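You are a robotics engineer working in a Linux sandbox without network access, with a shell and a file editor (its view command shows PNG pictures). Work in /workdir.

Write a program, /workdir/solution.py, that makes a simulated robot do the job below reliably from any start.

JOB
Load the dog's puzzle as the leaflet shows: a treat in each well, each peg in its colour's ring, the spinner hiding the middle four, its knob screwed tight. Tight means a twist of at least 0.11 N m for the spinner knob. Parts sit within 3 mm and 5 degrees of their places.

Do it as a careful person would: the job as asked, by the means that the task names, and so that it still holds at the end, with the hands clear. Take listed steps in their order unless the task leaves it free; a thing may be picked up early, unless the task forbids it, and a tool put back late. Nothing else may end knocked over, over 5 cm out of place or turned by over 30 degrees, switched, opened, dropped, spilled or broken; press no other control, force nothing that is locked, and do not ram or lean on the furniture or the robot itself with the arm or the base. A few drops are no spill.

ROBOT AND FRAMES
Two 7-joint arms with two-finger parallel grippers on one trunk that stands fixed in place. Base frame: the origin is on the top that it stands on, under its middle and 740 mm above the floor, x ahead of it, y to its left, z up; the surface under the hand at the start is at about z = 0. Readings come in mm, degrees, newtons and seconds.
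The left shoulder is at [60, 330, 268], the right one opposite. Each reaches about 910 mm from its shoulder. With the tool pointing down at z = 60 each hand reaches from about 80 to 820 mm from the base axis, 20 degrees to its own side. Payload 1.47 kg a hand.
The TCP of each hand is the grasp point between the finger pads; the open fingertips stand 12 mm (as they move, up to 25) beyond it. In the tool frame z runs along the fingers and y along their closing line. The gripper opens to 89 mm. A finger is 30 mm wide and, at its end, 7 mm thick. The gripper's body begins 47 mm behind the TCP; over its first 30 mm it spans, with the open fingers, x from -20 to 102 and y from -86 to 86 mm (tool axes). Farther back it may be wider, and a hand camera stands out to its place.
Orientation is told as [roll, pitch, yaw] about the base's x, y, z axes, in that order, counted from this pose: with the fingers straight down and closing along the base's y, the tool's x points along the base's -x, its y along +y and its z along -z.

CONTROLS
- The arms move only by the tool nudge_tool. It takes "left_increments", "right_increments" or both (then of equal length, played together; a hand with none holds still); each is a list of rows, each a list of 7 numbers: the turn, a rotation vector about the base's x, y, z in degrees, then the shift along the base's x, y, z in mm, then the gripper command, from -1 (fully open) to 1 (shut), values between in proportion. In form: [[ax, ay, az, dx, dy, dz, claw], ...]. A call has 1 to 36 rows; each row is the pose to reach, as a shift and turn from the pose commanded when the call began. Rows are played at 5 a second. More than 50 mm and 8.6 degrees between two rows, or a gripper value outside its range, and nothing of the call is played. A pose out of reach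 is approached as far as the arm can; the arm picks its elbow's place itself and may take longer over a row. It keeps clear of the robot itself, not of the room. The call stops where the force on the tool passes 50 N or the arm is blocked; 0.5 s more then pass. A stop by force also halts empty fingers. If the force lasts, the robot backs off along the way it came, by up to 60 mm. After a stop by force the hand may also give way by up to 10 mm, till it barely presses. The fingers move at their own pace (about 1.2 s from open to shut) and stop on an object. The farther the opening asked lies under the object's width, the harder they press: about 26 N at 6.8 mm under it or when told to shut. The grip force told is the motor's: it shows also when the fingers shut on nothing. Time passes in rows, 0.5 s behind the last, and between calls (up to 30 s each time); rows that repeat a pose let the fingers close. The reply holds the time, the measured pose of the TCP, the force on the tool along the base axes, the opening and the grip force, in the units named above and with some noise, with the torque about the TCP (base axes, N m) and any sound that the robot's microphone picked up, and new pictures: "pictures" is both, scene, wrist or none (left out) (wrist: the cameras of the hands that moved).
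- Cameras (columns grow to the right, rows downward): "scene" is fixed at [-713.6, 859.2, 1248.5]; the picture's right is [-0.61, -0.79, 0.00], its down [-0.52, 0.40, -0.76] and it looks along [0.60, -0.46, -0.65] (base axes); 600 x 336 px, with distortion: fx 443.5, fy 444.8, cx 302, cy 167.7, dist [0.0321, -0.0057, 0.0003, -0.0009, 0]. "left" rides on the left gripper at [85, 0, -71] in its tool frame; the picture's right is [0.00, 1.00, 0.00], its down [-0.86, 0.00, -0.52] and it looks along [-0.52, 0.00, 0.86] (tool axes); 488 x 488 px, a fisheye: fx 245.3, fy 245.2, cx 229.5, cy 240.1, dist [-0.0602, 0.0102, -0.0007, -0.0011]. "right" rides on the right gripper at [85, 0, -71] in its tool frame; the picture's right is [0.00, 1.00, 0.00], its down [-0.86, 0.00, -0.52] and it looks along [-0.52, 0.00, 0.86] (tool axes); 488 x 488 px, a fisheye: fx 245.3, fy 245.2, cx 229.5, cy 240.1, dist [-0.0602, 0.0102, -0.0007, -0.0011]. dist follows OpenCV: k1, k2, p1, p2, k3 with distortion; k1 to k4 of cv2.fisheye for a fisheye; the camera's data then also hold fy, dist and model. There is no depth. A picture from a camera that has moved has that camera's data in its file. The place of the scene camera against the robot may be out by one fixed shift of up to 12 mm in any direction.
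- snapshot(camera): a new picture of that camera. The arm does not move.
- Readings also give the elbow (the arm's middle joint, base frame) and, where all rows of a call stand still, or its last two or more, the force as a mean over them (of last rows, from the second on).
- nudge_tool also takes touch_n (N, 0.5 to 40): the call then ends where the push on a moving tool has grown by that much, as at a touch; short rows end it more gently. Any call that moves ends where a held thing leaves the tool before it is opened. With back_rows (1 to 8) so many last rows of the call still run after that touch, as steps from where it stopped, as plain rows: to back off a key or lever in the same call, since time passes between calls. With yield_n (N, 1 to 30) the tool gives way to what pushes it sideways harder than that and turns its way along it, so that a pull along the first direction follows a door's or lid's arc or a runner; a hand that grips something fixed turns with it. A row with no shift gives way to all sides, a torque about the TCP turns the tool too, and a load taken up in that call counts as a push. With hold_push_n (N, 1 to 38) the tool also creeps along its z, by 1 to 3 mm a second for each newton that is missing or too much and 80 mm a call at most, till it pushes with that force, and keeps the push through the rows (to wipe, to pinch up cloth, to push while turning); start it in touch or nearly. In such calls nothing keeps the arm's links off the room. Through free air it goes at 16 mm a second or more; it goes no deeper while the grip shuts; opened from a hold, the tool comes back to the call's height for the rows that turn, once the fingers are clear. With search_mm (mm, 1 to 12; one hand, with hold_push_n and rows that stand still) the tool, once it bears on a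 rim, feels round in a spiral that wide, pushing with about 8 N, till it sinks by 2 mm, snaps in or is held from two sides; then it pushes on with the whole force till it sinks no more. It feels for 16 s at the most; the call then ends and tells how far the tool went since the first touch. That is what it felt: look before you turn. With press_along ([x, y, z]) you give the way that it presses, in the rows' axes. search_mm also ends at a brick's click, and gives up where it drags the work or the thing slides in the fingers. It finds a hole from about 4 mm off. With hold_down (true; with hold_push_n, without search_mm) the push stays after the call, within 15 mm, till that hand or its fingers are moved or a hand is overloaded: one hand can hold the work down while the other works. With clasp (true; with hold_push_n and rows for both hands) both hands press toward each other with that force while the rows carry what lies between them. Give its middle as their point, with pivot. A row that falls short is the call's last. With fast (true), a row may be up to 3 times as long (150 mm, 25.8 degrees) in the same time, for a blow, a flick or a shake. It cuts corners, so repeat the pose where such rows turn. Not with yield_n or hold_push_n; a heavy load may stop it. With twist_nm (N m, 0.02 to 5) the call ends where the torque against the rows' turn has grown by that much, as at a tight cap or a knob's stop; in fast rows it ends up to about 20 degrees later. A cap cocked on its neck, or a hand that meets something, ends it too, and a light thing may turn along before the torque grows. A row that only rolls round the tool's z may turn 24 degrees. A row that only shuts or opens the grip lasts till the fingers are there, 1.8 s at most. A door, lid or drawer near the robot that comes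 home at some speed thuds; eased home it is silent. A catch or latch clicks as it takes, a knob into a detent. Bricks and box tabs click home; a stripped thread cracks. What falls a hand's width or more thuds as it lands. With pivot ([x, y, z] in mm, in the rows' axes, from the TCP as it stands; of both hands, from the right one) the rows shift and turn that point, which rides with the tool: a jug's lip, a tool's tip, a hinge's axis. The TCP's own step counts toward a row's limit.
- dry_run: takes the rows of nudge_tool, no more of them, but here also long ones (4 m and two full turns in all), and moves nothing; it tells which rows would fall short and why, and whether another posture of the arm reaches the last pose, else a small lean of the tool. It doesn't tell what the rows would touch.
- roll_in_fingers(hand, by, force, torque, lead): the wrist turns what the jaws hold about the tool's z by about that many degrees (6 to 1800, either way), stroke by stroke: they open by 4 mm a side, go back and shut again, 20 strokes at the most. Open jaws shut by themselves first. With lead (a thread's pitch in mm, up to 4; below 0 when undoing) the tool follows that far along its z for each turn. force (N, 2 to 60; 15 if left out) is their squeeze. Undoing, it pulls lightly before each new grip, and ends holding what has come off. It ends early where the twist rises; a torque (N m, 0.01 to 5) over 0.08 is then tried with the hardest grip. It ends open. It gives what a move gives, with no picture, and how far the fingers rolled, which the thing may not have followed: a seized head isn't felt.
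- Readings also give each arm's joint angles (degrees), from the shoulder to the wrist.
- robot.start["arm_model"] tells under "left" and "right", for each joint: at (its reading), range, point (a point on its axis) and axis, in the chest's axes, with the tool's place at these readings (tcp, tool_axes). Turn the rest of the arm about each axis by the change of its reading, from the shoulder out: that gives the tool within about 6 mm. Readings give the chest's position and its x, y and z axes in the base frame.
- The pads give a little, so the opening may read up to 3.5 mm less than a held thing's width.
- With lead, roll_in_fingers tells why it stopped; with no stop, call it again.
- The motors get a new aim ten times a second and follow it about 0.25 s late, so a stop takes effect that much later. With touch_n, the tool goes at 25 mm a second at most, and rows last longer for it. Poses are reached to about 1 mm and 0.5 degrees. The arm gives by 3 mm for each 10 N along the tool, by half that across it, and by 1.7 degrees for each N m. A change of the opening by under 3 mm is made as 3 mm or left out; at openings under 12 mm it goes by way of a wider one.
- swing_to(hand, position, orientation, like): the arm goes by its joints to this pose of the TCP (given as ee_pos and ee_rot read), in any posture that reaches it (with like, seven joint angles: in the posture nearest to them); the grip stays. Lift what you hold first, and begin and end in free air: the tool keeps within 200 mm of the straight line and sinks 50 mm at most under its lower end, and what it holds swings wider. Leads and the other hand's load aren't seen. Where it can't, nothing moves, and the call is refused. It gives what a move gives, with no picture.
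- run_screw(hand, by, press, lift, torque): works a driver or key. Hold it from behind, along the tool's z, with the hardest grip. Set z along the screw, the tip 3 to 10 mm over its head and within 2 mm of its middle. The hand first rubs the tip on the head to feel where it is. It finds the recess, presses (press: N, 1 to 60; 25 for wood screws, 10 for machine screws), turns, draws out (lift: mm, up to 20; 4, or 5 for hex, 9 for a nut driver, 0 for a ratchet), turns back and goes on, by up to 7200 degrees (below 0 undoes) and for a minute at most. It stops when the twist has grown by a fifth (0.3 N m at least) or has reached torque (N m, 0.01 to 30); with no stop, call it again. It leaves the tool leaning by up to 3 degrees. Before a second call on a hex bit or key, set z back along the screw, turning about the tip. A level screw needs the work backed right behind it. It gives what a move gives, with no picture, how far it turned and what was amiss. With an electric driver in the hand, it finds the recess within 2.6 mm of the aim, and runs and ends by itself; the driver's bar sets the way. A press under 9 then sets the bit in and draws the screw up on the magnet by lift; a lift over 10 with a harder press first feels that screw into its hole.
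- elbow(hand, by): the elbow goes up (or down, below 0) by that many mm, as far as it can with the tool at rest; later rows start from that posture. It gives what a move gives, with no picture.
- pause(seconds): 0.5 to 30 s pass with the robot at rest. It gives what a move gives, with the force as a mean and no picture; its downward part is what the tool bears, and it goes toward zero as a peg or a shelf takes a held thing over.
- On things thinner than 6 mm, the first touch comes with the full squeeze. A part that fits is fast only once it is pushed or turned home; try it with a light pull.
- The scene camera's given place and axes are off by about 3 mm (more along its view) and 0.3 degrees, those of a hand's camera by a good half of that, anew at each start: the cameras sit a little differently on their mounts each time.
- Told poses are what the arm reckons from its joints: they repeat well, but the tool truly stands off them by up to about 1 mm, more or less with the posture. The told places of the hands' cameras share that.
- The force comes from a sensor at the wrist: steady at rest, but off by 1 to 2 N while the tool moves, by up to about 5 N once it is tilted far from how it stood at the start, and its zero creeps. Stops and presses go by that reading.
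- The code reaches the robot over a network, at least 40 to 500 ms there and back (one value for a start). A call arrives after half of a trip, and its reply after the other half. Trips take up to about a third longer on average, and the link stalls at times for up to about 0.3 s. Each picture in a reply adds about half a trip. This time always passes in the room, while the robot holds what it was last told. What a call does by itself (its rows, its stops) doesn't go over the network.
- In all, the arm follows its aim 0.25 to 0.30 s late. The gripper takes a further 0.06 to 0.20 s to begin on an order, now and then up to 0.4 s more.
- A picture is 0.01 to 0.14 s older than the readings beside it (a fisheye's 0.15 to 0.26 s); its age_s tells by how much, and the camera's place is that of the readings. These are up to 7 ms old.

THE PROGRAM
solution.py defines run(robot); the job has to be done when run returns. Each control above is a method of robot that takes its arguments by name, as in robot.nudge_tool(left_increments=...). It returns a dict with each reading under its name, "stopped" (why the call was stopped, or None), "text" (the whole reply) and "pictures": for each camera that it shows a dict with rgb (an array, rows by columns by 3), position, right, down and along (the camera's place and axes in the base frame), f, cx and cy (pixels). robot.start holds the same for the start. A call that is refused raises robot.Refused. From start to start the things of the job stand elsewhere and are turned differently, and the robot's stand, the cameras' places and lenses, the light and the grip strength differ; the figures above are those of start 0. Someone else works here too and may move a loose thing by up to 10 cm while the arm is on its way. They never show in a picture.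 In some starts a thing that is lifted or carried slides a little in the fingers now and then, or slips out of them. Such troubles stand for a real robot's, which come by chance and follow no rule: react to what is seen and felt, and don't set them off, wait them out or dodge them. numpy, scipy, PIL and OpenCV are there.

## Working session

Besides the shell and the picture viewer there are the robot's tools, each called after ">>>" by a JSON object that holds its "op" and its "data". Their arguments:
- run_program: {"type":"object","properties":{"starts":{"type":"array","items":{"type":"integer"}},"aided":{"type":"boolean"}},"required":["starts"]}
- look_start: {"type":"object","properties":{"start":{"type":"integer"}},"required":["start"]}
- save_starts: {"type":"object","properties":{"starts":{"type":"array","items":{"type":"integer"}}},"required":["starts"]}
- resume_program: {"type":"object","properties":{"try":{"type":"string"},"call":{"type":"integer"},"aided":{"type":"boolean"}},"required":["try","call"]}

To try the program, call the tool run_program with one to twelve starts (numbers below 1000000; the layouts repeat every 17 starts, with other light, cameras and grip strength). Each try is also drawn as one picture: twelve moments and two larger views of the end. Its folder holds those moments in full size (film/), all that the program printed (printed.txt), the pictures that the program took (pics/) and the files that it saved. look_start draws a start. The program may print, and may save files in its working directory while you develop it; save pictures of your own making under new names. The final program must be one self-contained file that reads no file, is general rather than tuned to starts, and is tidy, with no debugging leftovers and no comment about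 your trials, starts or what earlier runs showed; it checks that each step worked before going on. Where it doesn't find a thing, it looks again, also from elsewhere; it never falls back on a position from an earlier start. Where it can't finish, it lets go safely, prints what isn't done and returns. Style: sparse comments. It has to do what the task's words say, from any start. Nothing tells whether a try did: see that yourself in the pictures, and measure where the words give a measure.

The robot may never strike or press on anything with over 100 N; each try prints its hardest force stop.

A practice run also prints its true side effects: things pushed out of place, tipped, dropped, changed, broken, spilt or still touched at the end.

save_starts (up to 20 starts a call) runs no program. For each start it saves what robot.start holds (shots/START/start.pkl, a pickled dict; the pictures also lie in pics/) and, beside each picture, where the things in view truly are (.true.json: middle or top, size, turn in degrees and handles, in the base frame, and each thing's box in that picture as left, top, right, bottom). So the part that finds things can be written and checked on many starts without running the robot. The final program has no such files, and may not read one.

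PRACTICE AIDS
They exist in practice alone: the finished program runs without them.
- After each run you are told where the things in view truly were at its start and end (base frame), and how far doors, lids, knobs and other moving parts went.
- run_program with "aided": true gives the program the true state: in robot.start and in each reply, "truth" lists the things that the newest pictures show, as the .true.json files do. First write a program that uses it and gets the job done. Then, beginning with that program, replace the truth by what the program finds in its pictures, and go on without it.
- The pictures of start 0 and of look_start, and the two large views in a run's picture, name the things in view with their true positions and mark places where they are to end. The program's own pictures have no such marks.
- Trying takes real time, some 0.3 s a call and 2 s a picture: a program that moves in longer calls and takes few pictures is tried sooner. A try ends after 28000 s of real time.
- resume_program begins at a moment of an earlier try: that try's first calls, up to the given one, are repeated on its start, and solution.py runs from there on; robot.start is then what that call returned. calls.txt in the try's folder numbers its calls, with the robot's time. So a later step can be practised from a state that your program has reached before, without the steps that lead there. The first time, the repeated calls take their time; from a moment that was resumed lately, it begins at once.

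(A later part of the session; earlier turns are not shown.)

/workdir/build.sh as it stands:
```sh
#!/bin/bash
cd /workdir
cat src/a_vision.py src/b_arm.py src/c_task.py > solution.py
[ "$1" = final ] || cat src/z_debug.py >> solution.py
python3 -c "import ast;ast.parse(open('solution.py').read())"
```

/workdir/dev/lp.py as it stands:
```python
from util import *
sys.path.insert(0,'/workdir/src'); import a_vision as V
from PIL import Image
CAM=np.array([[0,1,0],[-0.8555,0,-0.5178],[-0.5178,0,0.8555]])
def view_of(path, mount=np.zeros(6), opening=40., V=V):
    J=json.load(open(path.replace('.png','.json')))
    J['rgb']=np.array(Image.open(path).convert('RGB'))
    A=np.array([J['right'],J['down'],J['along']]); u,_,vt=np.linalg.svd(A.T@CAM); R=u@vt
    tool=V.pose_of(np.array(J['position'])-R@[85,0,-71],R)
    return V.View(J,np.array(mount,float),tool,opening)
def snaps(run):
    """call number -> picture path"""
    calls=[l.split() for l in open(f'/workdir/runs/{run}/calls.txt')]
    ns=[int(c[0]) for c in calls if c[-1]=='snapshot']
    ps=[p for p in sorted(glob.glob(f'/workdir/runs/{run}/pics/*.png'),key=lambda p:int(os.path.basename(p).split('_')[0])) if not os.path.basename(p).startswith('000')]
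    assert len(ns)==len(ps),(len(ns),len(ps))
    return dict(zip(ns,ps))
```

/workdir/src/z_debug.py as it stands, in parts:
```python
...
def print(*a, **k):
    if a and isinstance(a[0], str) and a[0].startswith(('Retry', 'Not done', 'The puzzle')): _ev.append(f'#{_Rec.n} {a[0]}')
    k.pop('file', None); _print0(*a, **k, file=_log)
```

```bash
cd /workdir; cat src/c_task.py
```

```text
# For each kind of part: its width in the grip, and how far above its foot the fingertips reach down.
GRIPS = {'treat': (26.0, 7.0), 'spinner': (31.0, 10.0), 'knob': (32.5, 4.0), **{colour: (30.5, 27.0) for colour in COLOURS}}
# The (radius, height) of the cylinders that a standing part takes up.
TIERS = {'treat': [(13, 16)], 'knob': [(16, 19)], 'spinner': [(72, 8), (16, 28)], **{colour: [(23, 18), (15, 51)] for colour in COLOURS}}
LOOKOUTS = [(330, 330), (330, 110), (300, 520), (240, 60), (430, 400)]
MIDDLE = np.zeros(2)
LEAF_ORBIT, LEAF_WIDTH = 46.5, 52.0
THREAD_PITCH = 1.25
TIGHT_NM = 0.2
TRIES = 8


class Puzzle:
    def __init__(self, robot):
        self.robot = robot
        self.arms = [Arm(robot, 'left'), Arm(robot, 'right')]
        self.board = None
        self.rings = np.zeros((4, 4))
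        self.seen = {kind: [] for kind in GRIPS}
        self.fitted = {}
        self.filled = set()
        # The arm in use, the kind of part that it holds, and that part's pose in the tool's frame.
        self.arm, self.load, self.held = self.arms[0], None, None

    # Seeing

    def carried(self, view):
        return [(SHAPES[self.load], view.tool @ self.held)] if self.load else []

    def see_board(self, view, focus=None):
        """Measures the board anew in this view; tells whether it was seen."""
        middle_open = 'spinner' not in self.fitted

        def refine(guess):
            others = [(POST, guess), *self.carried(view)] + [(SHAPES[kind], guess @ pose) for kind, pose in self.fitted.items()]
            return fit(board_shape(middle_open), guess, [view], (8, 8, 0.5, 0.1, 0.1, 4), others=others, focus=focus)
        pose, match = (None, 0) if self.board is None else refine(self.board)
        if match < 0.7:
            guess = spot_board(view, middle_open, self.carried(view))
            if guess is not None:
                if self.board is not None and abs(wrap(yaw_of(guess) - yaw_of(self.board))) > 90:
                    guess = guess @ upright((0, 0), 0, 180)
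                pose, match = max((pose, match), refine(guess), key=lambda result: result[1])
        if match < 0.55:
            return False
        anchor = np.r_[MIDDLE if focus is None else focus, BOARD_TOP]
        yaw = yaw_of(pose)
        self.board = upright((apply(pose, anchor) - turn('z', yaw) @ anchor)[:2], 0, yaw)
        return True

    def note(self, view):
        """Remembers the loose parts in this view, and gives them."""
        found = {kind: spot_knob(view) if kind == 'knob' else spot_part(view, kind) for kind in GRIPS if kind not in ('treat', self.load, *self.fitted)}
        treats = spot_treats(view, self.board)
        found['treat'] = [pose for pose in treats if pose[2, 3] != PIT_FLOOR]
        for pose in treats:
            if pose[2, 3] == PIT_FLOOR:
                self.filled.add(min(map(tuple, WELLS), key=lambda well: apart(self.site(well), pose[:2, 3])))
        for kind, poses in found.items():
            for pose in poses:
                self.forget(kind, pose)
                self.seen[kind].append(pose)
        return found

    def forget(self, kind, pose):
        self.seen[kind] = [p for p in self.seen[kind] if apart(p[:2, 3], pose[:2, 3]) > 22]

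    def look(self, arm):
        view = arm.view()
        if self.see_board(view):
            self.rings += ring_shares(view, self.board)
        self.note(view)
        return view

    def survey(self, enough, arms=None):
        """Looks over the table from one place after another until enough() holds."""
        for (x, y), arm in itertools.product(LOOKOUTS, arms or self.arms):
            if enough():
                return
            self.use(arm)
            if arm.travel(arm.lookout(x, y)):
                self.look(arm)

    def calibrate(self, arm):
        """Finds how the hand's camera sits, by looking at the board from several sides."""
        self.use(arm)
        views = []
        for roll, z in ((40, 190), (100, TRAVEL_Z), (170, TRAVEL_Z), (240, TRAVEL_Z)):
            middle = self.board[:2, 3]
            yaw = arm.yaw_for(middle, roll)
            if arm.travel(np.r_[middle + 25 * heading(yaw), z, yaw, 0]):
                before, view = self.board, arm.view()
                if self.see_board(view):
                    views = views + [view] if apart(before[:2, 3], self.board[:2, 3]) < 9 else [view]
                    self.note(view)
        if len(views) >= 3:
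            mount, match = calibrate(views, self.board, 'spinner' not in self.fitted)
            if match > 0.6:
                arm.mount, arm.calibrated = mount, True

    # Choosing stances

    def use(self, arm):
        """Makes this the working arm, with the other one out of the way."""
        self.arm = arm
        for other in self.arms:
            if other is not arm:
                other.park()

    def site(self, spot, z=0.0):
        return apply(self.board, np.r_[spot, z])

    def columns(self, ignore=None):
        """(x, y, radius, top) of all that stands on the table, but for the board and the part at ignore."""
        parts = [(kind, pose) for kind, poses in self.seen.items() for pose in poses] + \
                [(kind, self.board @ pose) for kind, pose in self.fitted.items()]
        return [(*arm.base, 76, 330) for arm in self.arms] + [(0, 0, 62, 999), (*self.board[:2, 3], 6, POST_TOP)] + \
               [(*pose[:2, 3], radius, pose[2, 3] + top) for kind, pose in parts for radius, top in TIERS[kind]
                if ignore is None or apart(pose[:2, 3], ignore) > 15]

    def crowding(self, stance, opening, ignore=None, over_board=False):
        """A penalty that grows as the hand comes near anything."""
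        spheres = gripper_spheres(opening)
        centres, radii = apply(tool_pose(stance), spheres[:, :3]), spheres[:, 3]
        gaps = [np.min(np.hypot(np.maximum(np.hypot(*(centres[:, :2] - (x, y)).T) - radius, 0),
                                np.maximum(centres[:, 2] - top, 0)) - radii) for x, y, radius, top in self.columns(ignore)]
        if not over_board:
            outside = abs(apply(np.linalg.inv(self.board), centres)) - np.r_[BOARD_HALF, BOARD_TOP]
            gaps.append(np.min(np.linalg.norm(np.maximum(outside, 0), axis=1) - radii))
        # The leaflet leans back behind the parts.
        foot = max(530.0, stance[0] + 45)
        gaps.append(np.min((foot + 0.5 * centres[:, 2] - centres[:, 0]) * 0.89 - radii))
        return float(np.sum(np.maximum(15 - np.array(gaps), 0) ** 2) / 10)

    @staticmethod
    def strain(arm, stance):
        """A penalty for stances at the limits of the arm or far from where it is."""
        reach = [arm.wrist_reach(stance), arm.wrist_reach(at_height(stance, TRAVEL_Z))]
        roll = arm.roll_of(stance)
        return max(0, max(reach) - 615) + max(0, 150 - min(reach)) + 0.3 * max(0, abs(roll - 180) - 145) + \
            0.01 * abs(roll - arm.roll_of(arm.stance()))

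    @staticmethod
    def grasp_stance(kind, pose, yaw, tilt):
        width, low = GRIPS[kind]
        low = max(low, 2 + 14 * np.sin(np.radians(tilt)))
        depth = (SHAPES[kind].height - low) / 2
        pad = tool_pose([0, 0, 0, yaw, tilt])[:3, 2] * (fingertip(width) - depth)
        return np.r_[pose[:3, 3] + [0, 0, low + depth] - pad, yaw, tilt]

    @staticmethod
    def snap_yaw(kind, pose, yaw):
        """The nearest yaw at which each pad meets two lobes of the knob, or a flat of the spinner's hub."""
        return yaw + wrap(yaw_of(pose) + 22.5 - yaw, 45) if kind in SYMMETRY else yaw

    def grasps(self, kind, pose, target):
        """(penalty, arm, stance) for the ways to take a part."""
        xy, options = pose[:2, 3], []
        for arm in self.arms:
            # Near its own foot an arm has to lean the hand, with the camera outward.
            radius = min(apart(xy, arm.base), apart(target, arm.base) + 30)
            tilt = 0.0 if radius > 222 else min(4 + (222 - radius) * 0.19, 27.0)
            detour = 25 * (apart(target, arm.base) > 690) + 10 * (not arm.calibrated) + 0.3 * tilt + \
                0.1 * max(0, -arm.side * xy[1] - 120) + 10 * (kind == 'knob' and tilt > 0)
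            for roll in (range(20, 341, 10) if tilt == 0 else range(165, 196, 15)):
                stance = self.grasp_stance(kind, pose, self.snap_yaw(kind, pose, arm.yaw_for(xy, roll)), tilt)
                crowding = self.crowding(stance, GRIPS[kind][0] + 16, xy, pose[2, 3] >= BOARD_TOP)
                options.append((detour + self.strain(arm, stance) + crowding, arm, stance))
        return sorted(options, key=lambda option: option[0])

    def placing_stance(self, point, yaw):
        """The stance at which the held part stands upright with its foot at this point."""
        tilt = np.degrees(np.arctan2(-self.held[0, 2], -self.held[2, 2]))
        return np.r_[point - tool_pose([0, 0, 0, yaw, tilt])[:3, :3] @ self.held[:3, 3], yaw, tilt]

    def fitting_stance(self, spot, z, yaw):
        """The same for a place on the board; for the spinner, at the nearest yaw that lays its leaves over the wells."""
        if self.load == 'spinner':
            yaw += wrap(yaw_of(self.board) - yaw_of(tool_pose(self.placing_stance(np.zeros(3), yaw)) @ self.held), 90)
        return self.placing_stance(self.site(spot, z), yaw)

    def approach(self, options):
        """Travels to above the best of these stances that its arm can reach, and gives it."""
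        tried = []
        for _, arm, stance in sorted(options, key=lambda option: option[0]):
            if len(tried) >= 12:
                break
            if any(a is arm and abs(yaw - stance[3]) < 19 for a, yaw in tried):
                continue
            tried.append((arm, stance[3]))
            self.use(arm)
            arm.raise_elbow()
            path = arm.route(stance)
            arrived = arm.can_reach(path + line(path[-1], stance)) and arm.travel(stance)
            self.check_grip()
            if arrived:
                return stance
        raise Trouble('out of reach')

    # Taking a part

    def pick(self, kind, target):
        """Takes a part of this kind and lifts it."""
        self.survey(lambda: self.seen[kind])
        if not self.seen[kind]:
            raise Trouble('not found')
        pose = self.seen[kind][-1]
        if kind == 'treat':
            pose = max(self.seen[kind], key=lambda p: min(apart(p[:2, 3], arm.base) for arm in self.arms) + 99 * p[2, 3])
        shape, (width, low) = SHAPES[kind], GRIPS[kind]
        for _ in range(4):
            options = self.grasps(kind, pose, target)
            if not options[0][1].calibrated:
                self.calibrate(options[0][1])
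            for arm in self.arms:
                arm.asked_opening = width + 24
            self.forget(kind, pose)
            stance = self.approach(options)
            far = self.arm.view()
            found = self.note(far)[kind]
            if not found:
                raise Trouble('not where it was')
            expected, pose = pose, min(found, key=lambda p: apart(p[:2, 3], pose[:2, 3]))
            if apart(expected[:2, 3], pose[:2, 3]) < 15:
                break
        else:
            raise Trouble('it keeps moving')
        arm, spin = self.arm, 20 * (kind in SYMMETRY)
        stance = self.grasp_stance(kind, pose, stance[3], stance[4])
        rise = shape.height - low + 12
        if not (arm.move(at_height(stance, max(stance[2] + rise, 90))) and arm.move(at_height(stance, stance[2] + rise), 5, touch_n=6)):
            raise Trouble('the hand met something')
        near = arm.view()
        self.forget(kind, pose)
        if kind == 'treat':
            pose = fit(shape, pose, [far, near], (5, 5, 5, 0, 0, 0))[0]
            pose[2, 3] = min((0.0, TRAY_FLOOR, BOARD_TOP), key=lambda z: abs(z - pose[2, 3]))
        pose, match = fit(shape, pose, [near], (5, 5, 0, 0, 0, spin))
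        if match < 0.5:
            raise Trouble('not where it was')
        stance = self.grasp_stance(kind, pose, self.snap_yaw(kind, pose, stance[3]), stance[4])
        arm.asked_opening = width + 14
        arm.play(line(arm.stance(), at_height(stance, stance[2] + rise - 4), 5) + line(at_height(stance, stance[2] + rise - 4), stance, 5),
                 touch_n=5)
        if arm.stance()[2] > stance[2] + 2.5:
            raise Trouble('the fingers met something')
        arm.grip(0)
        self.load, self.held = kind, np.linalg.inv(arm.tool()) @ pose
        self.held[1, 3] = 0
        self.see_held(standing=True)
        arm.rise()
        self.check_grip()

    def check_grip(self):
        if self.load and abs(self.arm.read('opening') - GRIPS[self.load][0] + 1.7) > 5:
            self.load = None
            raise Trouble('it is not in the fingers')

    def see_held(self, standing=False):
        """Measures anew how the part lies in the fingers, and gives the view."""
        self.check_grip()
        view, shape = self.arm.view(), SHAPES[self.load]
        frame, spin = turn('z', self.arm.stance()[3]), 5 * (self.load in SYMMETRY)
        pose = view.tool @ self.held
        if standing:
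            slid, match = fit(shape, pose, [view], (3, 1, 0, 0, 0, spin), (6, 4, 3, 2), frame=frame)
        else:
            # A carried part may slide down; a shift across is believed only where it explains the picture clearly better.
            slid, match = max((fit(shape, pose_of([0, 0, -drop]) @ pose, [view], (0, 0.5, 4, 0, 0, spin), (5, 3, 2), frame=frame)
                               for drop in (0, 4, 8)), key=lambda result: result[1])
            shifted, better = fit(shape, slid, [view], (4, 0.5, 4, 0, 0, spin), frame=frame)
            if better > max(match + 0.15, 0.75):
                slid, match = shifted, better
        if match > 0.4:
            self.held = np.linalg.inv(view.tool) @ slid
        return view

    def foot(self):
        return (self.arm.tool() @ self.held)[2, 3]

    def let_go(self):
        self.arm.grip(GRIPS[self.load][0] + 12)
        self.load = None
        self.arm.rise()

    def set_down(self, target):
        """Stands the held part on a bare spot, from where an upright hand can take it to the target."""
        arm, kind = self.arm, self.load
        radius, columns = TIERS[kind][0][0], np.array(self.columns())

        def awkwardness(arm, xy):
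            return max(0, abs(apart(xy, arm.base) - 450) - 190)

        def penalty(xy):
            room = min(np.min(np.hypot(*(columns[:, :2] - xy).T) - columns[:, 2]), 520 - xy[0],
                       np.max(abs(apply(np.linalg.inv(self.board), [*xy, 0])[:2]) - BOARD_HALF)) - radius
            return 3 * max(0, 45 - room) + awkwardness(arm, xy) + 0.03 * apart(xy, arm.stance()) + \
                min(awkwardness(a, xy) + awkwardness(a, target) for a in self.arms)
        spots = sorted(map(np.array, itertools.product(range(160, 481, 20), range(-560, 561, 20))), key=penalty)
        for _ in range(8):
            xy = spots[0]
            spots = [spot for spot in spots if apart(spot, xy) > 70]
            stances = [self.placing_stance(np.r_[xy, 0], arm.yaw_for(xy, roll)) for roll in range(20, 341, 20)]
            stance = self.approach([(self.strain(arm, s) + self.crowding(s, GRIPS[kind][0] + 12), arm, s) for s in stances])
            view = self.see_held()
            pixels = view.project(lathe([(r, 0) for r in np.linspace(5, radius + 22, 6)], xy))
            visible = view.sample(view.clear * (1 - view.cover(self.carried(view), 4)), pixels) > 0.99
            if np.sum(visible & (view.sample(view.mask('bare'), pixels) < 0.5)) > 0.06 * visible.sum():
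                continue
            arm.move(self.placing_stance(np.r_[xy, -3], stance[3]), 5, touch_n=3)
            self.check_grip()
            if self.foot() < 6:
                self.seen[kind].append(upright(xy, 0, yaw_of(arm.tool() @ self.held)))
                return self.let_go()
            arm.rise()
        raise Trouble('no free spot')

    # Putting a part in its place

    def bring(self, kind, spot, hover, seat):
        """Fetches a part, and centres it with its foot at the height hover over its place on the board."""
        if not self.load:
            self.pick(kind, self.site(spot))
        arm = self.arm
        if apart(self.site(spot), arm.base) > 700 or kind == 'knob' and lean_of(self.held) < 177:
            self.set_down(self.site(spot))
            self.pick(kind, self.site(spot))
            arm = self.arm
        for _ in range(4):
            point, options = self.site(spot), []
            for roll in range(20, 341, 10):
                stance = self.fitting_stance(spot, seat, arm.yaw_for(point, roll))
                blind = 0.03 * apart(apply(tool_pose(stance), [85, 0, -71]), self.board[:2, 3])
                unwound = 0.1 * abs(roll - 180 - 140 * arm.side) * (kind == 'knob')
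                options.append((self.strain(arm, stance) + self.crowding(stance, GRIPS[kind][0] + 12, point, True) + blind + unwound,
                                arm, stance))
            self.approach(options)
            if not self.see_board(self.see_held()):
                self.survey(lambda: self.see_board(arm.view()), [arm])
            elif apart(point, self.site(spot)) < 15:
                return self.align(spot, hover)
        raise Trouble('the board keeps moving')

    def align(self, spot, z):
        """Centres the part over its place with its foot at this height, by what the camera sees of both."""
        arm = self.arm
        for _ in range(4):
            stance = self.fitting_stance(spot, z, arm.stance()[3])
            arm.play(line(arm.stance(), stance, 20) + [stance])
            if not self.see_board(self.see_held(), spot):
                raise Trouble('the board is not in sight')
            miss = self.fitting_stance(spot, z, arm.stance()[3]) - arm.stance()
            if np.linalg.norm(miss[:3]) < 2.5 and np.linalg.norm(miss[3:]) < 3:
                return
            if np.linalg.norm(miss[:2]) > 15:
                break
        raise Trouble('it does not come over its place')

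    def lower(self, spot, z, force):
        """Lowers the part straight into its place, until its foot is at this height or it touches."""
        arm = self.arm
        goal = self.fitting_stance(spot, z, arm.stance()[3])
        arm.play([at_height(goal, arm.stance()[2])] + line(at_height(goal, arm.stance()[2]), goal, 3), touch_n=force)
        self.check_grip()

    def insert(self, spot, mouth, seat):
        """Lowers the part to its seat, and feels for the way in if it bears on the rim."""
        for search in (False, True, False, True):
            self.lower(spot, seat - 3, 4)
            if search and self.foot() > seat + 2:
                self.arm.play([self.arm.stance()] * 3, hold_push_n=8, search_mm=3, press_along=[0, 0, -1])
                self.check_grip()
            if self.foot() < seat + 2:
                return
            self.arm.move(at_height(self.arm.stance(), self.arm.stance()[2] + mouth + 4 - self.foot()), 10)
            self.align(spot, mouth + 4)
        raise Trouble('it does not go in')

    def put_treat(self, well):
        if tuple(well) in self.filled:
            return
        self.bring('treat', well, BOARD_TOP + 6, BOARD_TOP - 6)
        tips = apply(self.arm.aim, [(x, 0, fingertip(24)) for x in (-14, 14)])[:, 2].min()
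        self.lower(well, self.foot() - (tips - BOARD_TOP - 0.5), 2)
        self.let_go()
        self.look(self.arm)
        if tuple(well) not in self.filled:
            raise Trouble('the treat is not in its well')

    def measure(self, view, kind):
        """A fitted part's pose on the board, as this view shows it, or None."""
        others = [(SHAPES[other], self.board @ pose) for other, pose in self.fitted.items()
                  if other != kind and (kind == 'spinner' or other != 'spinner')]
        spread = (0.3, 0.3, 4, 0.3, 0.3, 15 * (kind in SYMMETRY))
        guesses = [self.board @ self.fitted[kind] @ upright(MIDDLE, 0, yaw) for yaw in range(0, SYMMETRY.get(kind, 1), 15)]
        pose, match = max((fit(SHAPES[kind], guess, [view], spread, others=others) for guess in guesses), key=lambda result: result[1])
        return np.linalg.inv(self.board) @ pose if match > 0.25 else None

    def put_on(self, kind, spot, mouth, seat):
        self.bring(kind, spot, mouth + 6, seat)
        self.insert(spot, mouth, seat)
        self.fitted[kind] = upright(spot, seat)
        self.seen[kind] = []
        self.let_go()
        pose = self.measure(self.look(self.arm), kind)
        if pose is None or abs(pose[2, 3] - seat) > 4:
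            del self.fitted[kind]
            raise Trouble('it is not seated')

    def put_peg(self, colour):
        wells = max(itertools.permutations(range(4)), key=lambda wells: self.rings[range(4), wells].sum())
        self.put_on(colour, CORNER_WELLS[wells[COLOURS.index(colour)]], BOARD_TOP, LEDGE)

    def overlook(self):
        """Gives a view from above the board's middle."""
        middle = self.site(MIDDLE, TRAVEL_Z)
        if apart(self.arm.stance(), middle) > 60:
            stances = [(arm, np.r_[middle, arm.yaw_for(middle, roll), 0]) for arm in self.arms for roll in range(20, 341, 20)]
            self.approach([(self.strain(arm, stance) + 20 * (arm is not self.arm), arm, stance) for arm, stance in stances])
        return self.look(self.arm)

    def square_spinner(self):
        """Checks that the leaves lie over the wells; if not, takes one leaf by its sides and leads it there."""
        for _ in range(4):
            pose = self.measure(self.overlook(), 'spinner')
            if pose is None:
                raise Trouble('the spinner is not in sight')
            error = wrap(yaw_of(pose), 90)
            if abs(error) < 2:
                return
            options = []
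            for arm, leaf in itertools.product(self.arms, range(45, 360, 90)):
                point = self.site(LEAF_ORBIT * heading(leaf + error), BOARD_TOP + 2 + fingertip(LEAF_WIDTH))
                for facing in (0, 180):
                    middle = arm.yaw_for(point, 180)
                    stance = np.r_[point, middle + wrap(yaw_of(self.board) + leaf + error + facing - middle), 0]
                    penalty = self.strain(arm, stance) + self.crowding(stance, LEAF_WIDTH + 12, self.site(MIDDLE), True)
                    options.append((penalty + 20 * (arm is not self.arm), arm, stance))
                arm.asked_opening = LEAF_WIDTH + 12
            stance = self.approach(options)
            arm, middle = self.arm, self.site(MIDDLE)
            arm.move(at_height(stance, 95))
            if not arm.move(stance, 5, touch_n=4):
                raise Trouble('the fingers met something')
            arm.grip(LEAF_WIDTH - 2)
            arm.play([np.r_[middle + turn('z', -angle) @ (stance[:3] - middle), stance[3] - angle, 0]
                      for angle in np.r_[np.linspace(0, error, 2 + int(abs(error) / 4)), error]], touch_n=10)
            arm.grip(LEAF_WIDTH + 12)
            arm.rise()
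        raise Trouble('the spinner does not stay over the wells')

    def put_knob(self):
        self.bring('knob', MIDDLE, POST_TOP + 5, POST_SHOULDER)
        self.insert(MIDDLE, POST_TOP, POST_TOP - 3)
        arm = self.arm
        sweep = min(300.0, 160 + arm.side * (arm.roll_of(arm.stance()) - 180))
        arm.play(line(arm.stance(), arm.stance() - [0, 0, 0, sweep, 0], swing=12), hold_push_n=4, twist_nm=0.1)
        self.check_grip()
        self.fitted['knob'] = upright(MIDDLE, POST_SHOULDER)
        self.seen['knob'] = []
        for _ in range(5):
            arm.take(self.robot.roll_in_fingers(hand=arm.name, by=1800, force=15, torque=TIGHT_NM, lead=THREAD_PITCH))
            if arm.reply['stopped'] and self.knob_is_tight():
                break
        else:
            raise Trouble('it does not get tight')
        self.let_go()
        view = self.look(arm)
        self.measure(view, 'knob')

    def knob_is_tight(self):
        """Turns the knob on, degree by degree, to read how hard it resists."""
        arm = self.arm
        arm.grip(0)
        for _ in range(20):
            arm.play([arm.stance() - [0, 0, 0, 1.5, 0]] * 2)
            if arm.read('ft_torque')[2] >= TIGHT_NM:
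                return True
        return False

    # The job

    def recover(self, keep_load):
        """Gets the hand clear after a failed step, and looks at what lies below it."""
        if self.load:
            self.arm.rise()
            self.check_grip()
            if not keep_load:
                self.set_down(self.site(MIDDLE))
        else:
            self.arm.grip(max(self.arm.asked_opening, 45.0))
            self.arm.rise()
            self.look(self.arm)

    def attempt(self, step, *arguments):
        for count in range(TRIES):
            try:
                if count:
                    self.recover(keep_load=count % 2)
                step(*arguments)
                return True
            except (Trouble, self.robot.Refused) as trouble:
                print(f'Retrying: {trouble}')
        return False

    def work(self):
        """Does the steps in their order; gives the names of those that are left undone."""
        for arm in self.arms:
            self.look(arm)
        self.survey(lambda: self.board is not None and len(self.seen['treat']) >= 6 and all(self.seen.values()))
        steps = [('a treat in a middle well', self.put_treat, well) for well in MIDDLE_WELLS] + \
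                [('the spinner', self.put_on, 'spinner', MIDDLE, POST_TOP, BOARD_TOP), ('the knob', self.put_knob),
                 ('the turn of the spinner', self.square_spinner)] + \
                [('a treat in a corner well', self.put_treat, well) for well in CORNER_WELLS] + \
                [(f'the {colour} peg', self.put_peg, colour) for colour in COLOURS] + \
                [('the turn of the spinner', self.square_spinner)]
        while steps and self.board is not None and self.attempt(*steps[0][1:]):
            steps.pop(0)
        return [step[0] for step in steps]


def run(robot):
    puzzle = Puzzle(robot)
    undone = puzzle.work()
    for arm in puzzle.arms:
        arm.park()
    print('Not done: ' + ', '.join(undone) if undone else 'The puzzle is loaded.')
```

```bash
cd /workdir; ./build.sh; ls runs; ls dev; cat dev/ds.py; cat dev/show.py; cat dev/t27.py; ls runs/* | head -80
```

```text
002_start12
003_start13
004_start11
005_start9
006_start9
007_start9
008_start0
008_start1
008_start14
009_start10
009_start11
009_start12
009_start13
009_start15
009_start2
009_start3
009_start4
009_start5
009_start6
009_start7
009_start8
010_start16
010_start17
010_start18
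010_start19
010_start20
010_start21
010_start22
010_start23
010_start24
010_start25
010_start26
010_start27
011_start11
011_start16
012_start11
012_start16
a.png
b.png
c.png
cam0.py
ds.py
leaf.png
lp.py
m_l.png
m_r.png
m_sc.png
mont.py
p13.npy
show.py
t1.py
t10.py
t11.py
t12.py
t2.py
t20.py
t21.py
t22.py
t23.py
t24.py
t25.py
t26.py
t27.py
t3.py
t4.py
t5.py
t6.py
t7.py
t8.py
t9.py
util.py
xlib.py
"""Views from run logs."""
from lp import *
import pickle,re
def text(run):
    p=f'/workdir/runs/{run}/log.txt'
    return open(p if os.path.exists(p) else p.replace('log.txt','printed.txt')).read().split('\n')
def views(run, lo=0, hi=1e9, V=V, only=None):
    log=pickle.load(open(f'/workdir/runs/{run}/log.pkl','rb')); S=snaps(run)
    for n,p in S.items():
        if not lo<=n<=hi or only and n not in only: continue
        R=log[n][2]; cam=log[n][1]['camera']; J=dict(R['pictures'][cam]); J['rgb']=np.array(Image.open(p).convert('RGB'))
        R=next(e[2] for e in log[n::-1] if isinstance(e[2],dict) and cam+'_ee_pos' in e[2])
        tool=V.pose_of(np.array(R[cam+'_ee_pos']),V.turn('xyz',R[cam+'_ee_rot'])@V.TOOL_DOWN)
        v=V.View(J,np.zeros(6),tool,float(R[cam+'_opening'])); v.raw=J['rgb']; v.n=n; v.cam=cam; v.force=R[cam+'_gripper_force']
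        yield v
def first_pick(run,kind):
    n=0; moved=False
    for l in text(run):
        if l.startswith('#'): n=int(l.split()[0][1:])
        m=re.search(r'fit pick '+kind+r' \[(.*?)\].* m(\S+)',l)
        if m:
            return (np.array(m[1].split(),float),n+1) if float(m[2])>.45 else None
def allruns(): return sorted(os.path.basename(r) for r in glob.glob('/workdir/runs/0*') if int(os.path.basename(r)[:3])>=8 and os.path.exists(r+'/log.pkl'))
def mounts(run):
    out={}; arm=None
    for l in text(run):
        if l.startswith('#') and len(l.split())>2: arm={'l':'left','r':'right'}.get(l.split()[2],arm)
        m=re.search(r'calibrate \(array\(\[(.*?)\]',l)
        if m: out[arm]=np.array(m[1].split(','),float)
    return out
"""usage: show.py run call call ... -> /tmp/m.png"""
from lp import *
S=snaps(sys.argv[1]); ns=[min(S,key=lambda k:abs(k-int(a))) for a in sys.argv[2:]]
ims=[]
for n in ns:
    im=np.array(Image.open(S[n]).convert('RGB')); cv2.putText(im,f'#{n}',(4,18),0,.6,(255,255,0),2); ims.append(im)
mont(ims,min(len(ims),3 if len(ims)<7 else 4),'/tmp/m.png',1 if len(ims)>2 else 1.6)
from ds import *
import time
run,kind=sys.argv[1:3]; ns=list(map(int,sys.argv[3:]))
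S=snaps(run); ns=[min(S,key=lambda k:abs(k-a)) for a in ns]
vs=list(views(run,only=ns)); M=mounts(run)
for v in vs: v.set_mount(M.get(v.cam,np.zeros(6)))
b=None
for v in list(views(run,0,30))[::-1]:
    b=V.spot_board(v,True)
    if b is not None: break
t=time.time(); pts=V.stray_points(kind,vs,b); print('points',time.time()-t)
ims=[]
for P in pts[:14]:
    t=time.time(); pose,m=V.fit_stray(kind,P,vs,[(V.POST,b)])
    print(P.round(),V.apply(pose,[0,0,V.STRAY_GUESSES[kind][0]]).round(1),f'lean {V.lean_of(pose):.0f} low {V.SHAPES[kind].levels(pose)[0]:.1f} m {m:.2f} {time.time()-t:.1f}s')
runs/002_start12:
pics

runs/003_start13:
calls.txt
film
film.png
log.pkl
pics
printed.txt
solution.py

runs/004_start11:
calls.txt
film
film.png
pics
printed.txt
solution.py

runs/005_start9:
calls.txt
film
film.png
pics
printed.txt
solution.py

runs/006_start9:
calls.txt
film
film.png
pics
printed.txt
solution.py

runs/007_start9:
calls.txt
film
film.png
pics
printed.txt
solution.py

runs/008_start0:
calls.txt
film
film.png
log.pkl
pics
printed.txt
solution.py

runs/008_start1:
calls.txt
film
film.png
log.pkl
pics
printed.txt
solution.py

runs/008_start14:
calls.txt
film
film.png
log.pkl
pics
printed.txt
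solution.py

runs/009_start10:
calls.txt
film
film.png
log.pkl
pics
printed.txt
solution.py
```

```bash
cd /workdir; grep -h "put_knob" runs/010_start20/printed.txt | cut -c1-260 | tail -22; grep -h "measure knob" runs/010_*/printed.txt | cut -c1-120; python3 - <<'E'
import json,glob
f=sorted(glob.glob('/workdir/shots/0/pics/*scene*.true.json'))
d=json.load(open(f[0])); 
print(json.dumps(d)[:2500])
E
```

```text
#104 t180.3 r travel<calibrate<pick<bring<put_knob  p[295.1, -71.7, 189.6] r[0.1, 0.1, 10.3] F[0.1, 0.1, 0.4] T0.01 w54.7/0.1 J3=-6.9 
#106 t184.2 r travel<calibrate<pick<bring<put_knob  p[283.8, -98.5, 144.8] r[0.0, -0.1, -49.8] F[0.3, 0.2, 0.6] T0.01 w54.7/0.1 J3=1.9 
#108 t188.4 r travel<calibrate<pick<bring<put_knob  p[253.9, -99.1, 144.7] r[0.1, -0.2, -119.1] F[0.1, 0.4, 0.5] T0.0 w54.7/0.0 J3=16.1 
#110 t192.7 r travel<calibrate<pick<bring<put_knob  p[242.6, -70.8, 145.4] r[0.1, 0.0, 170.8] F[0.1, 0.1, 0.8] T0.0 w54.7/0.1 J3=32.6 
#113 t199.1 r travel<approach<pick<bring<put_knob  p[465.2, -329.4, 145.2] r[-0.3, -0.2, -61.4] F[0.4, 0.1, 0.7] T0.01 w54.7/0.1 J3=-18.8 
#115 t201.3 r move<pick<bring<put_knob  p[463.5, -328.5, 89.5] r[0.0, -0.1, -61.5] F[0.2, 0.1, 0.7] T0.01 w54.7/0.0 J3=-18.9 
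#116 t203.6 r move<pick<bring<put_knob {'touch_n': 6} p[464.6, -328.2, 55.5] r[0.0, -0.1, -61.5] F[0.3, 0.4, 0.7] T0.01 w54.7/0.1 J3=-18.2 
#118 t206.6 r pick<bring<put_knob {'touch_n': 5} p[464.0, -327.6, 28.9] r[0.0, -0.1, -46.1] F[0.3, -0.1, 0.8] T0.01 w46.0/0.0 J3=-15.4 
#119 t208.4 r grip<pick<bring<put_knob  p[463.8, -327.5, 28.7] r[0.1, -0.1, -46.1] F[0.2, -0.2, 1.0] T0.01 w31.5/20.9 J3=-15.4 
#120 t210.3 r move<rise<pick<bring<put_knob  p[463.7, -327.9, 145.0] r[0.0, -0.1, -46.0] F[-0.2, 0.3, 0.3] T-0.01 w31.5/20.6 J3=-16.1 
#122 t213.8 r travel<approach<bring<put_knob  p[269.3, -74.8, 144.6] r[0.2, 0.0, 10.7] F[0.2, -0.1, 0.6] T0.01 w31.5/20.4 J3=5.6 
#124 t216.0 r align<bring<put_knob  p[269.5, -77.2, 110.9] r[0.2, 0.0, 10.6] F[0.0, 0.0, 0.8] T0.0 w31.5/21.0 J3=5.6 
#126 t218.8 r lower<insert<put_knob {'touch_n': 4} p[268.9, -77.0, 101.1] r[0.2, 0.0, 10.6] F[0.3, 0.4, 1.2] T0.01 w31.5/20.9 J3=5.8 stopped in row 5 (right hand): the force on the tool changed by as much as was asked; the 
#127 t224.9 r put_knob {'hold_push_n': 4, 'twist_nm': 0.1} p[269.2, -77.3, 100.2] r[-0.2, 0.1, 70.2] F[1.2, -2.4, 5.0] T0.03 w31.5/20.6 J3=52.8 
#128 t288.4 r put_knob<<module> {'by': 1800, 'force': 15, 'torque': 0.2, 'lead': 1.25} p[269.8, -76.8, 98.2] r[0.6, 0.3, 29.6] F[0.3, -0.1, 0.4] T0.0 w46.7/0.0 J3=59.9  fingers rolled: 940.0 strokes: 6
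#129 t351.9 r put_knob<<module> {'by': 1800, 'force': 15, 'torque': 0.2, 'lead': 1.25} p[269.8, -76.5, 95.7] r[-0.2, -0.3, 29.5] F[0.1, -0.2, 0.4] T0.01 w46.7/0.0 J3=61.9  fingers rolled: 900.0 strokes: 6
#130 t374.5 r put_knob<<module> {'by': 1800, 'force': 15, 'torque': 0.2, 'lead': 1.25} p[270.1, -76.5, 95.5] r[0.2, 0.2, -174.8] F[0.2, 0.3, 0.2] T0.0 w46.0/0.0 J3=32.9 the twist at the wrist rose to the torque asked for fingers rolled: 10.0 strokes: 2
#131 t376.3 r grip<knob_is_tight<put_knob  p[270.1, -76.5, 95.5] r[0.2, 0.2, -174.8] F[0.3, 0.3, 0.4] T0.01 w30.8/20.9 J3=32.9 
#132 t377.6 r knob_is_tight<put_knob  p[270.1, -76.5, 95.5] r[0.2, 0.2, -175.8] F[0.2, 0.0, 0.5] T0.2 w30.8/21.0 J3=33.1 
#133 t379.4 r grip<let_go<put_knob  p[270.1, -76.5, 95.5] r[0.2, 0.2, -176.3] F[0.1, 0.3, 0.3] T0.0 w44.1/0.1 J3=33.2 
#134 t380.7 r move<rise<let_go<put_knob  p[269.2, -77.4, 144.5] r[-0.4, 0.3, -176.2] F[0.3, 0.1, 0.1] T0.0 w44.1/0.0 J3=29.8 
{"time_s": 0.0, "things": [{"name": "dog puzzle board", "centre": [252.0, 41.0, 39.0], "size": [310.0, 190.0, 77.0], "yaw": -49.0, "tilt": 0, "foot_top_z": [0.0, 77.0], "box": [296, 163, 347, 230]}, {"name": "dog treat", "centre": [284.0, 495.0, 12.0], "size": [26.0, 26.0, 16.0], "yaw": -109.0, "tilt": 0, "foot_top_z": [4.0, 20.0], "box": [208, 241, 215, 249]}, {"name": "dog treat", "centre": [262.0, 444.0, 12.0], "size": [26.0, 26.0, 16.0], "yaw": -109.0, "tilt": 0, "foot_top_z": [4.0, 20.0], "box": [223, 238, 232, 246]}, {"name": "dog treat", "centre": [247.0, 389.0, 12.0], "size": [26.0, 26.0, 16.0], "yaw": -109.0, "tilt": 0, "foot_top_z": [4.0, 20.0], "box": [240, 233, 247, 242]}, {"name": "dog treat", "centre": [224.0, 334.0, 12.0], "size": [26.0, 26.0, 16.0], "yaw": -109.0, "tilt": 0, "foot_top_z": [4.0, 20.0], "box": [256, 230, 263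, 238]}, {"name": "dog treat", "centre": [338.0, 474.0, 12.0], "size": [26.0, 26.0, 16.0], "yaw": -109.0, "tilt": 0, "foot_top_z": [4.0, 20.0], "box": [206, 229, 214, 237]}, {"name": "dog treat", "centre": [317.0, 424.0, 12.0], "size": [26.0, 26.0, 16.0], "yaw": -109.0, "tilt": 0, "foot_top_z": [4.0, 20.0], "box": [221, 226, 228, 234]}, {"name": "dog treat", "centre": [301.0, 371.0, 12.0], "size": [26.0, 26.0, 16.0], "yaw": -109.0, "tilt": 0, "foot_top_z": [4.0, 20.0], "box": [236, 222, 243, 230]}, {"name": "dog treat", "centre": [280.0, 316.0, 12.0], "size": [26.0, 26.0, 16.0], "yaw": -109.0, "tilt": 0, "foot_top_z": [4.0, 20.0], "box": [252, 219, 259, 227]}, {"name": "puzzle peg", "centre": [464.0, -251.0, 26.0], "size": [46.0, 46.0, 51.0], "yaw": 29.0, "tilt": 0, "foot_top_z": [0.0, 51.0], "box": [333, 134, 344, 147]}, {"name": "puzzle peg", "centre": [452.0, -402.0, 26.0], "size": [46.0, 46.0, 51.0], "yaw": 115.0, "tilt": 0, "foot_top_z": [0.0, 51.0], "box": [359, 123, 370, 136]}, {"name": "puzzle peg", "centre": [484.0, -85.0, 26.0], "size": [46.0, 46.0, 51.0], "yaw": -34.0, "tilt": 0, "foot_top_z": [0.0, 51.0], "box": [302, 145, 312, 159]}, {"name": "puzzle peg", "centre": [278.0, -251.0, 26.0], "size": [46.0, 46.0, 51.0], "yaw": 19.0, "tilt": 0, "foot_top_z": [0.0, 51.0], "box": [361, 155, 372, 169]}, {"name": "clover spinner", "centre": [599.0, 268.0, 14.0], "size": [119.0, 119.0, 28.0], "yaw": -105.0, "tilt": 0, "foot_top_z": [0.0, 28.0], "box": [208, 166, 240, 186]}, {"name": "spinner knob", "centre": [113.0, -229.0, 10.0], "size": [32.0, 32.0, 19.0], "yaw": 98.0, "tilt": 0, "foot_top_z": [0.0, 19.0], "box": [390
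```

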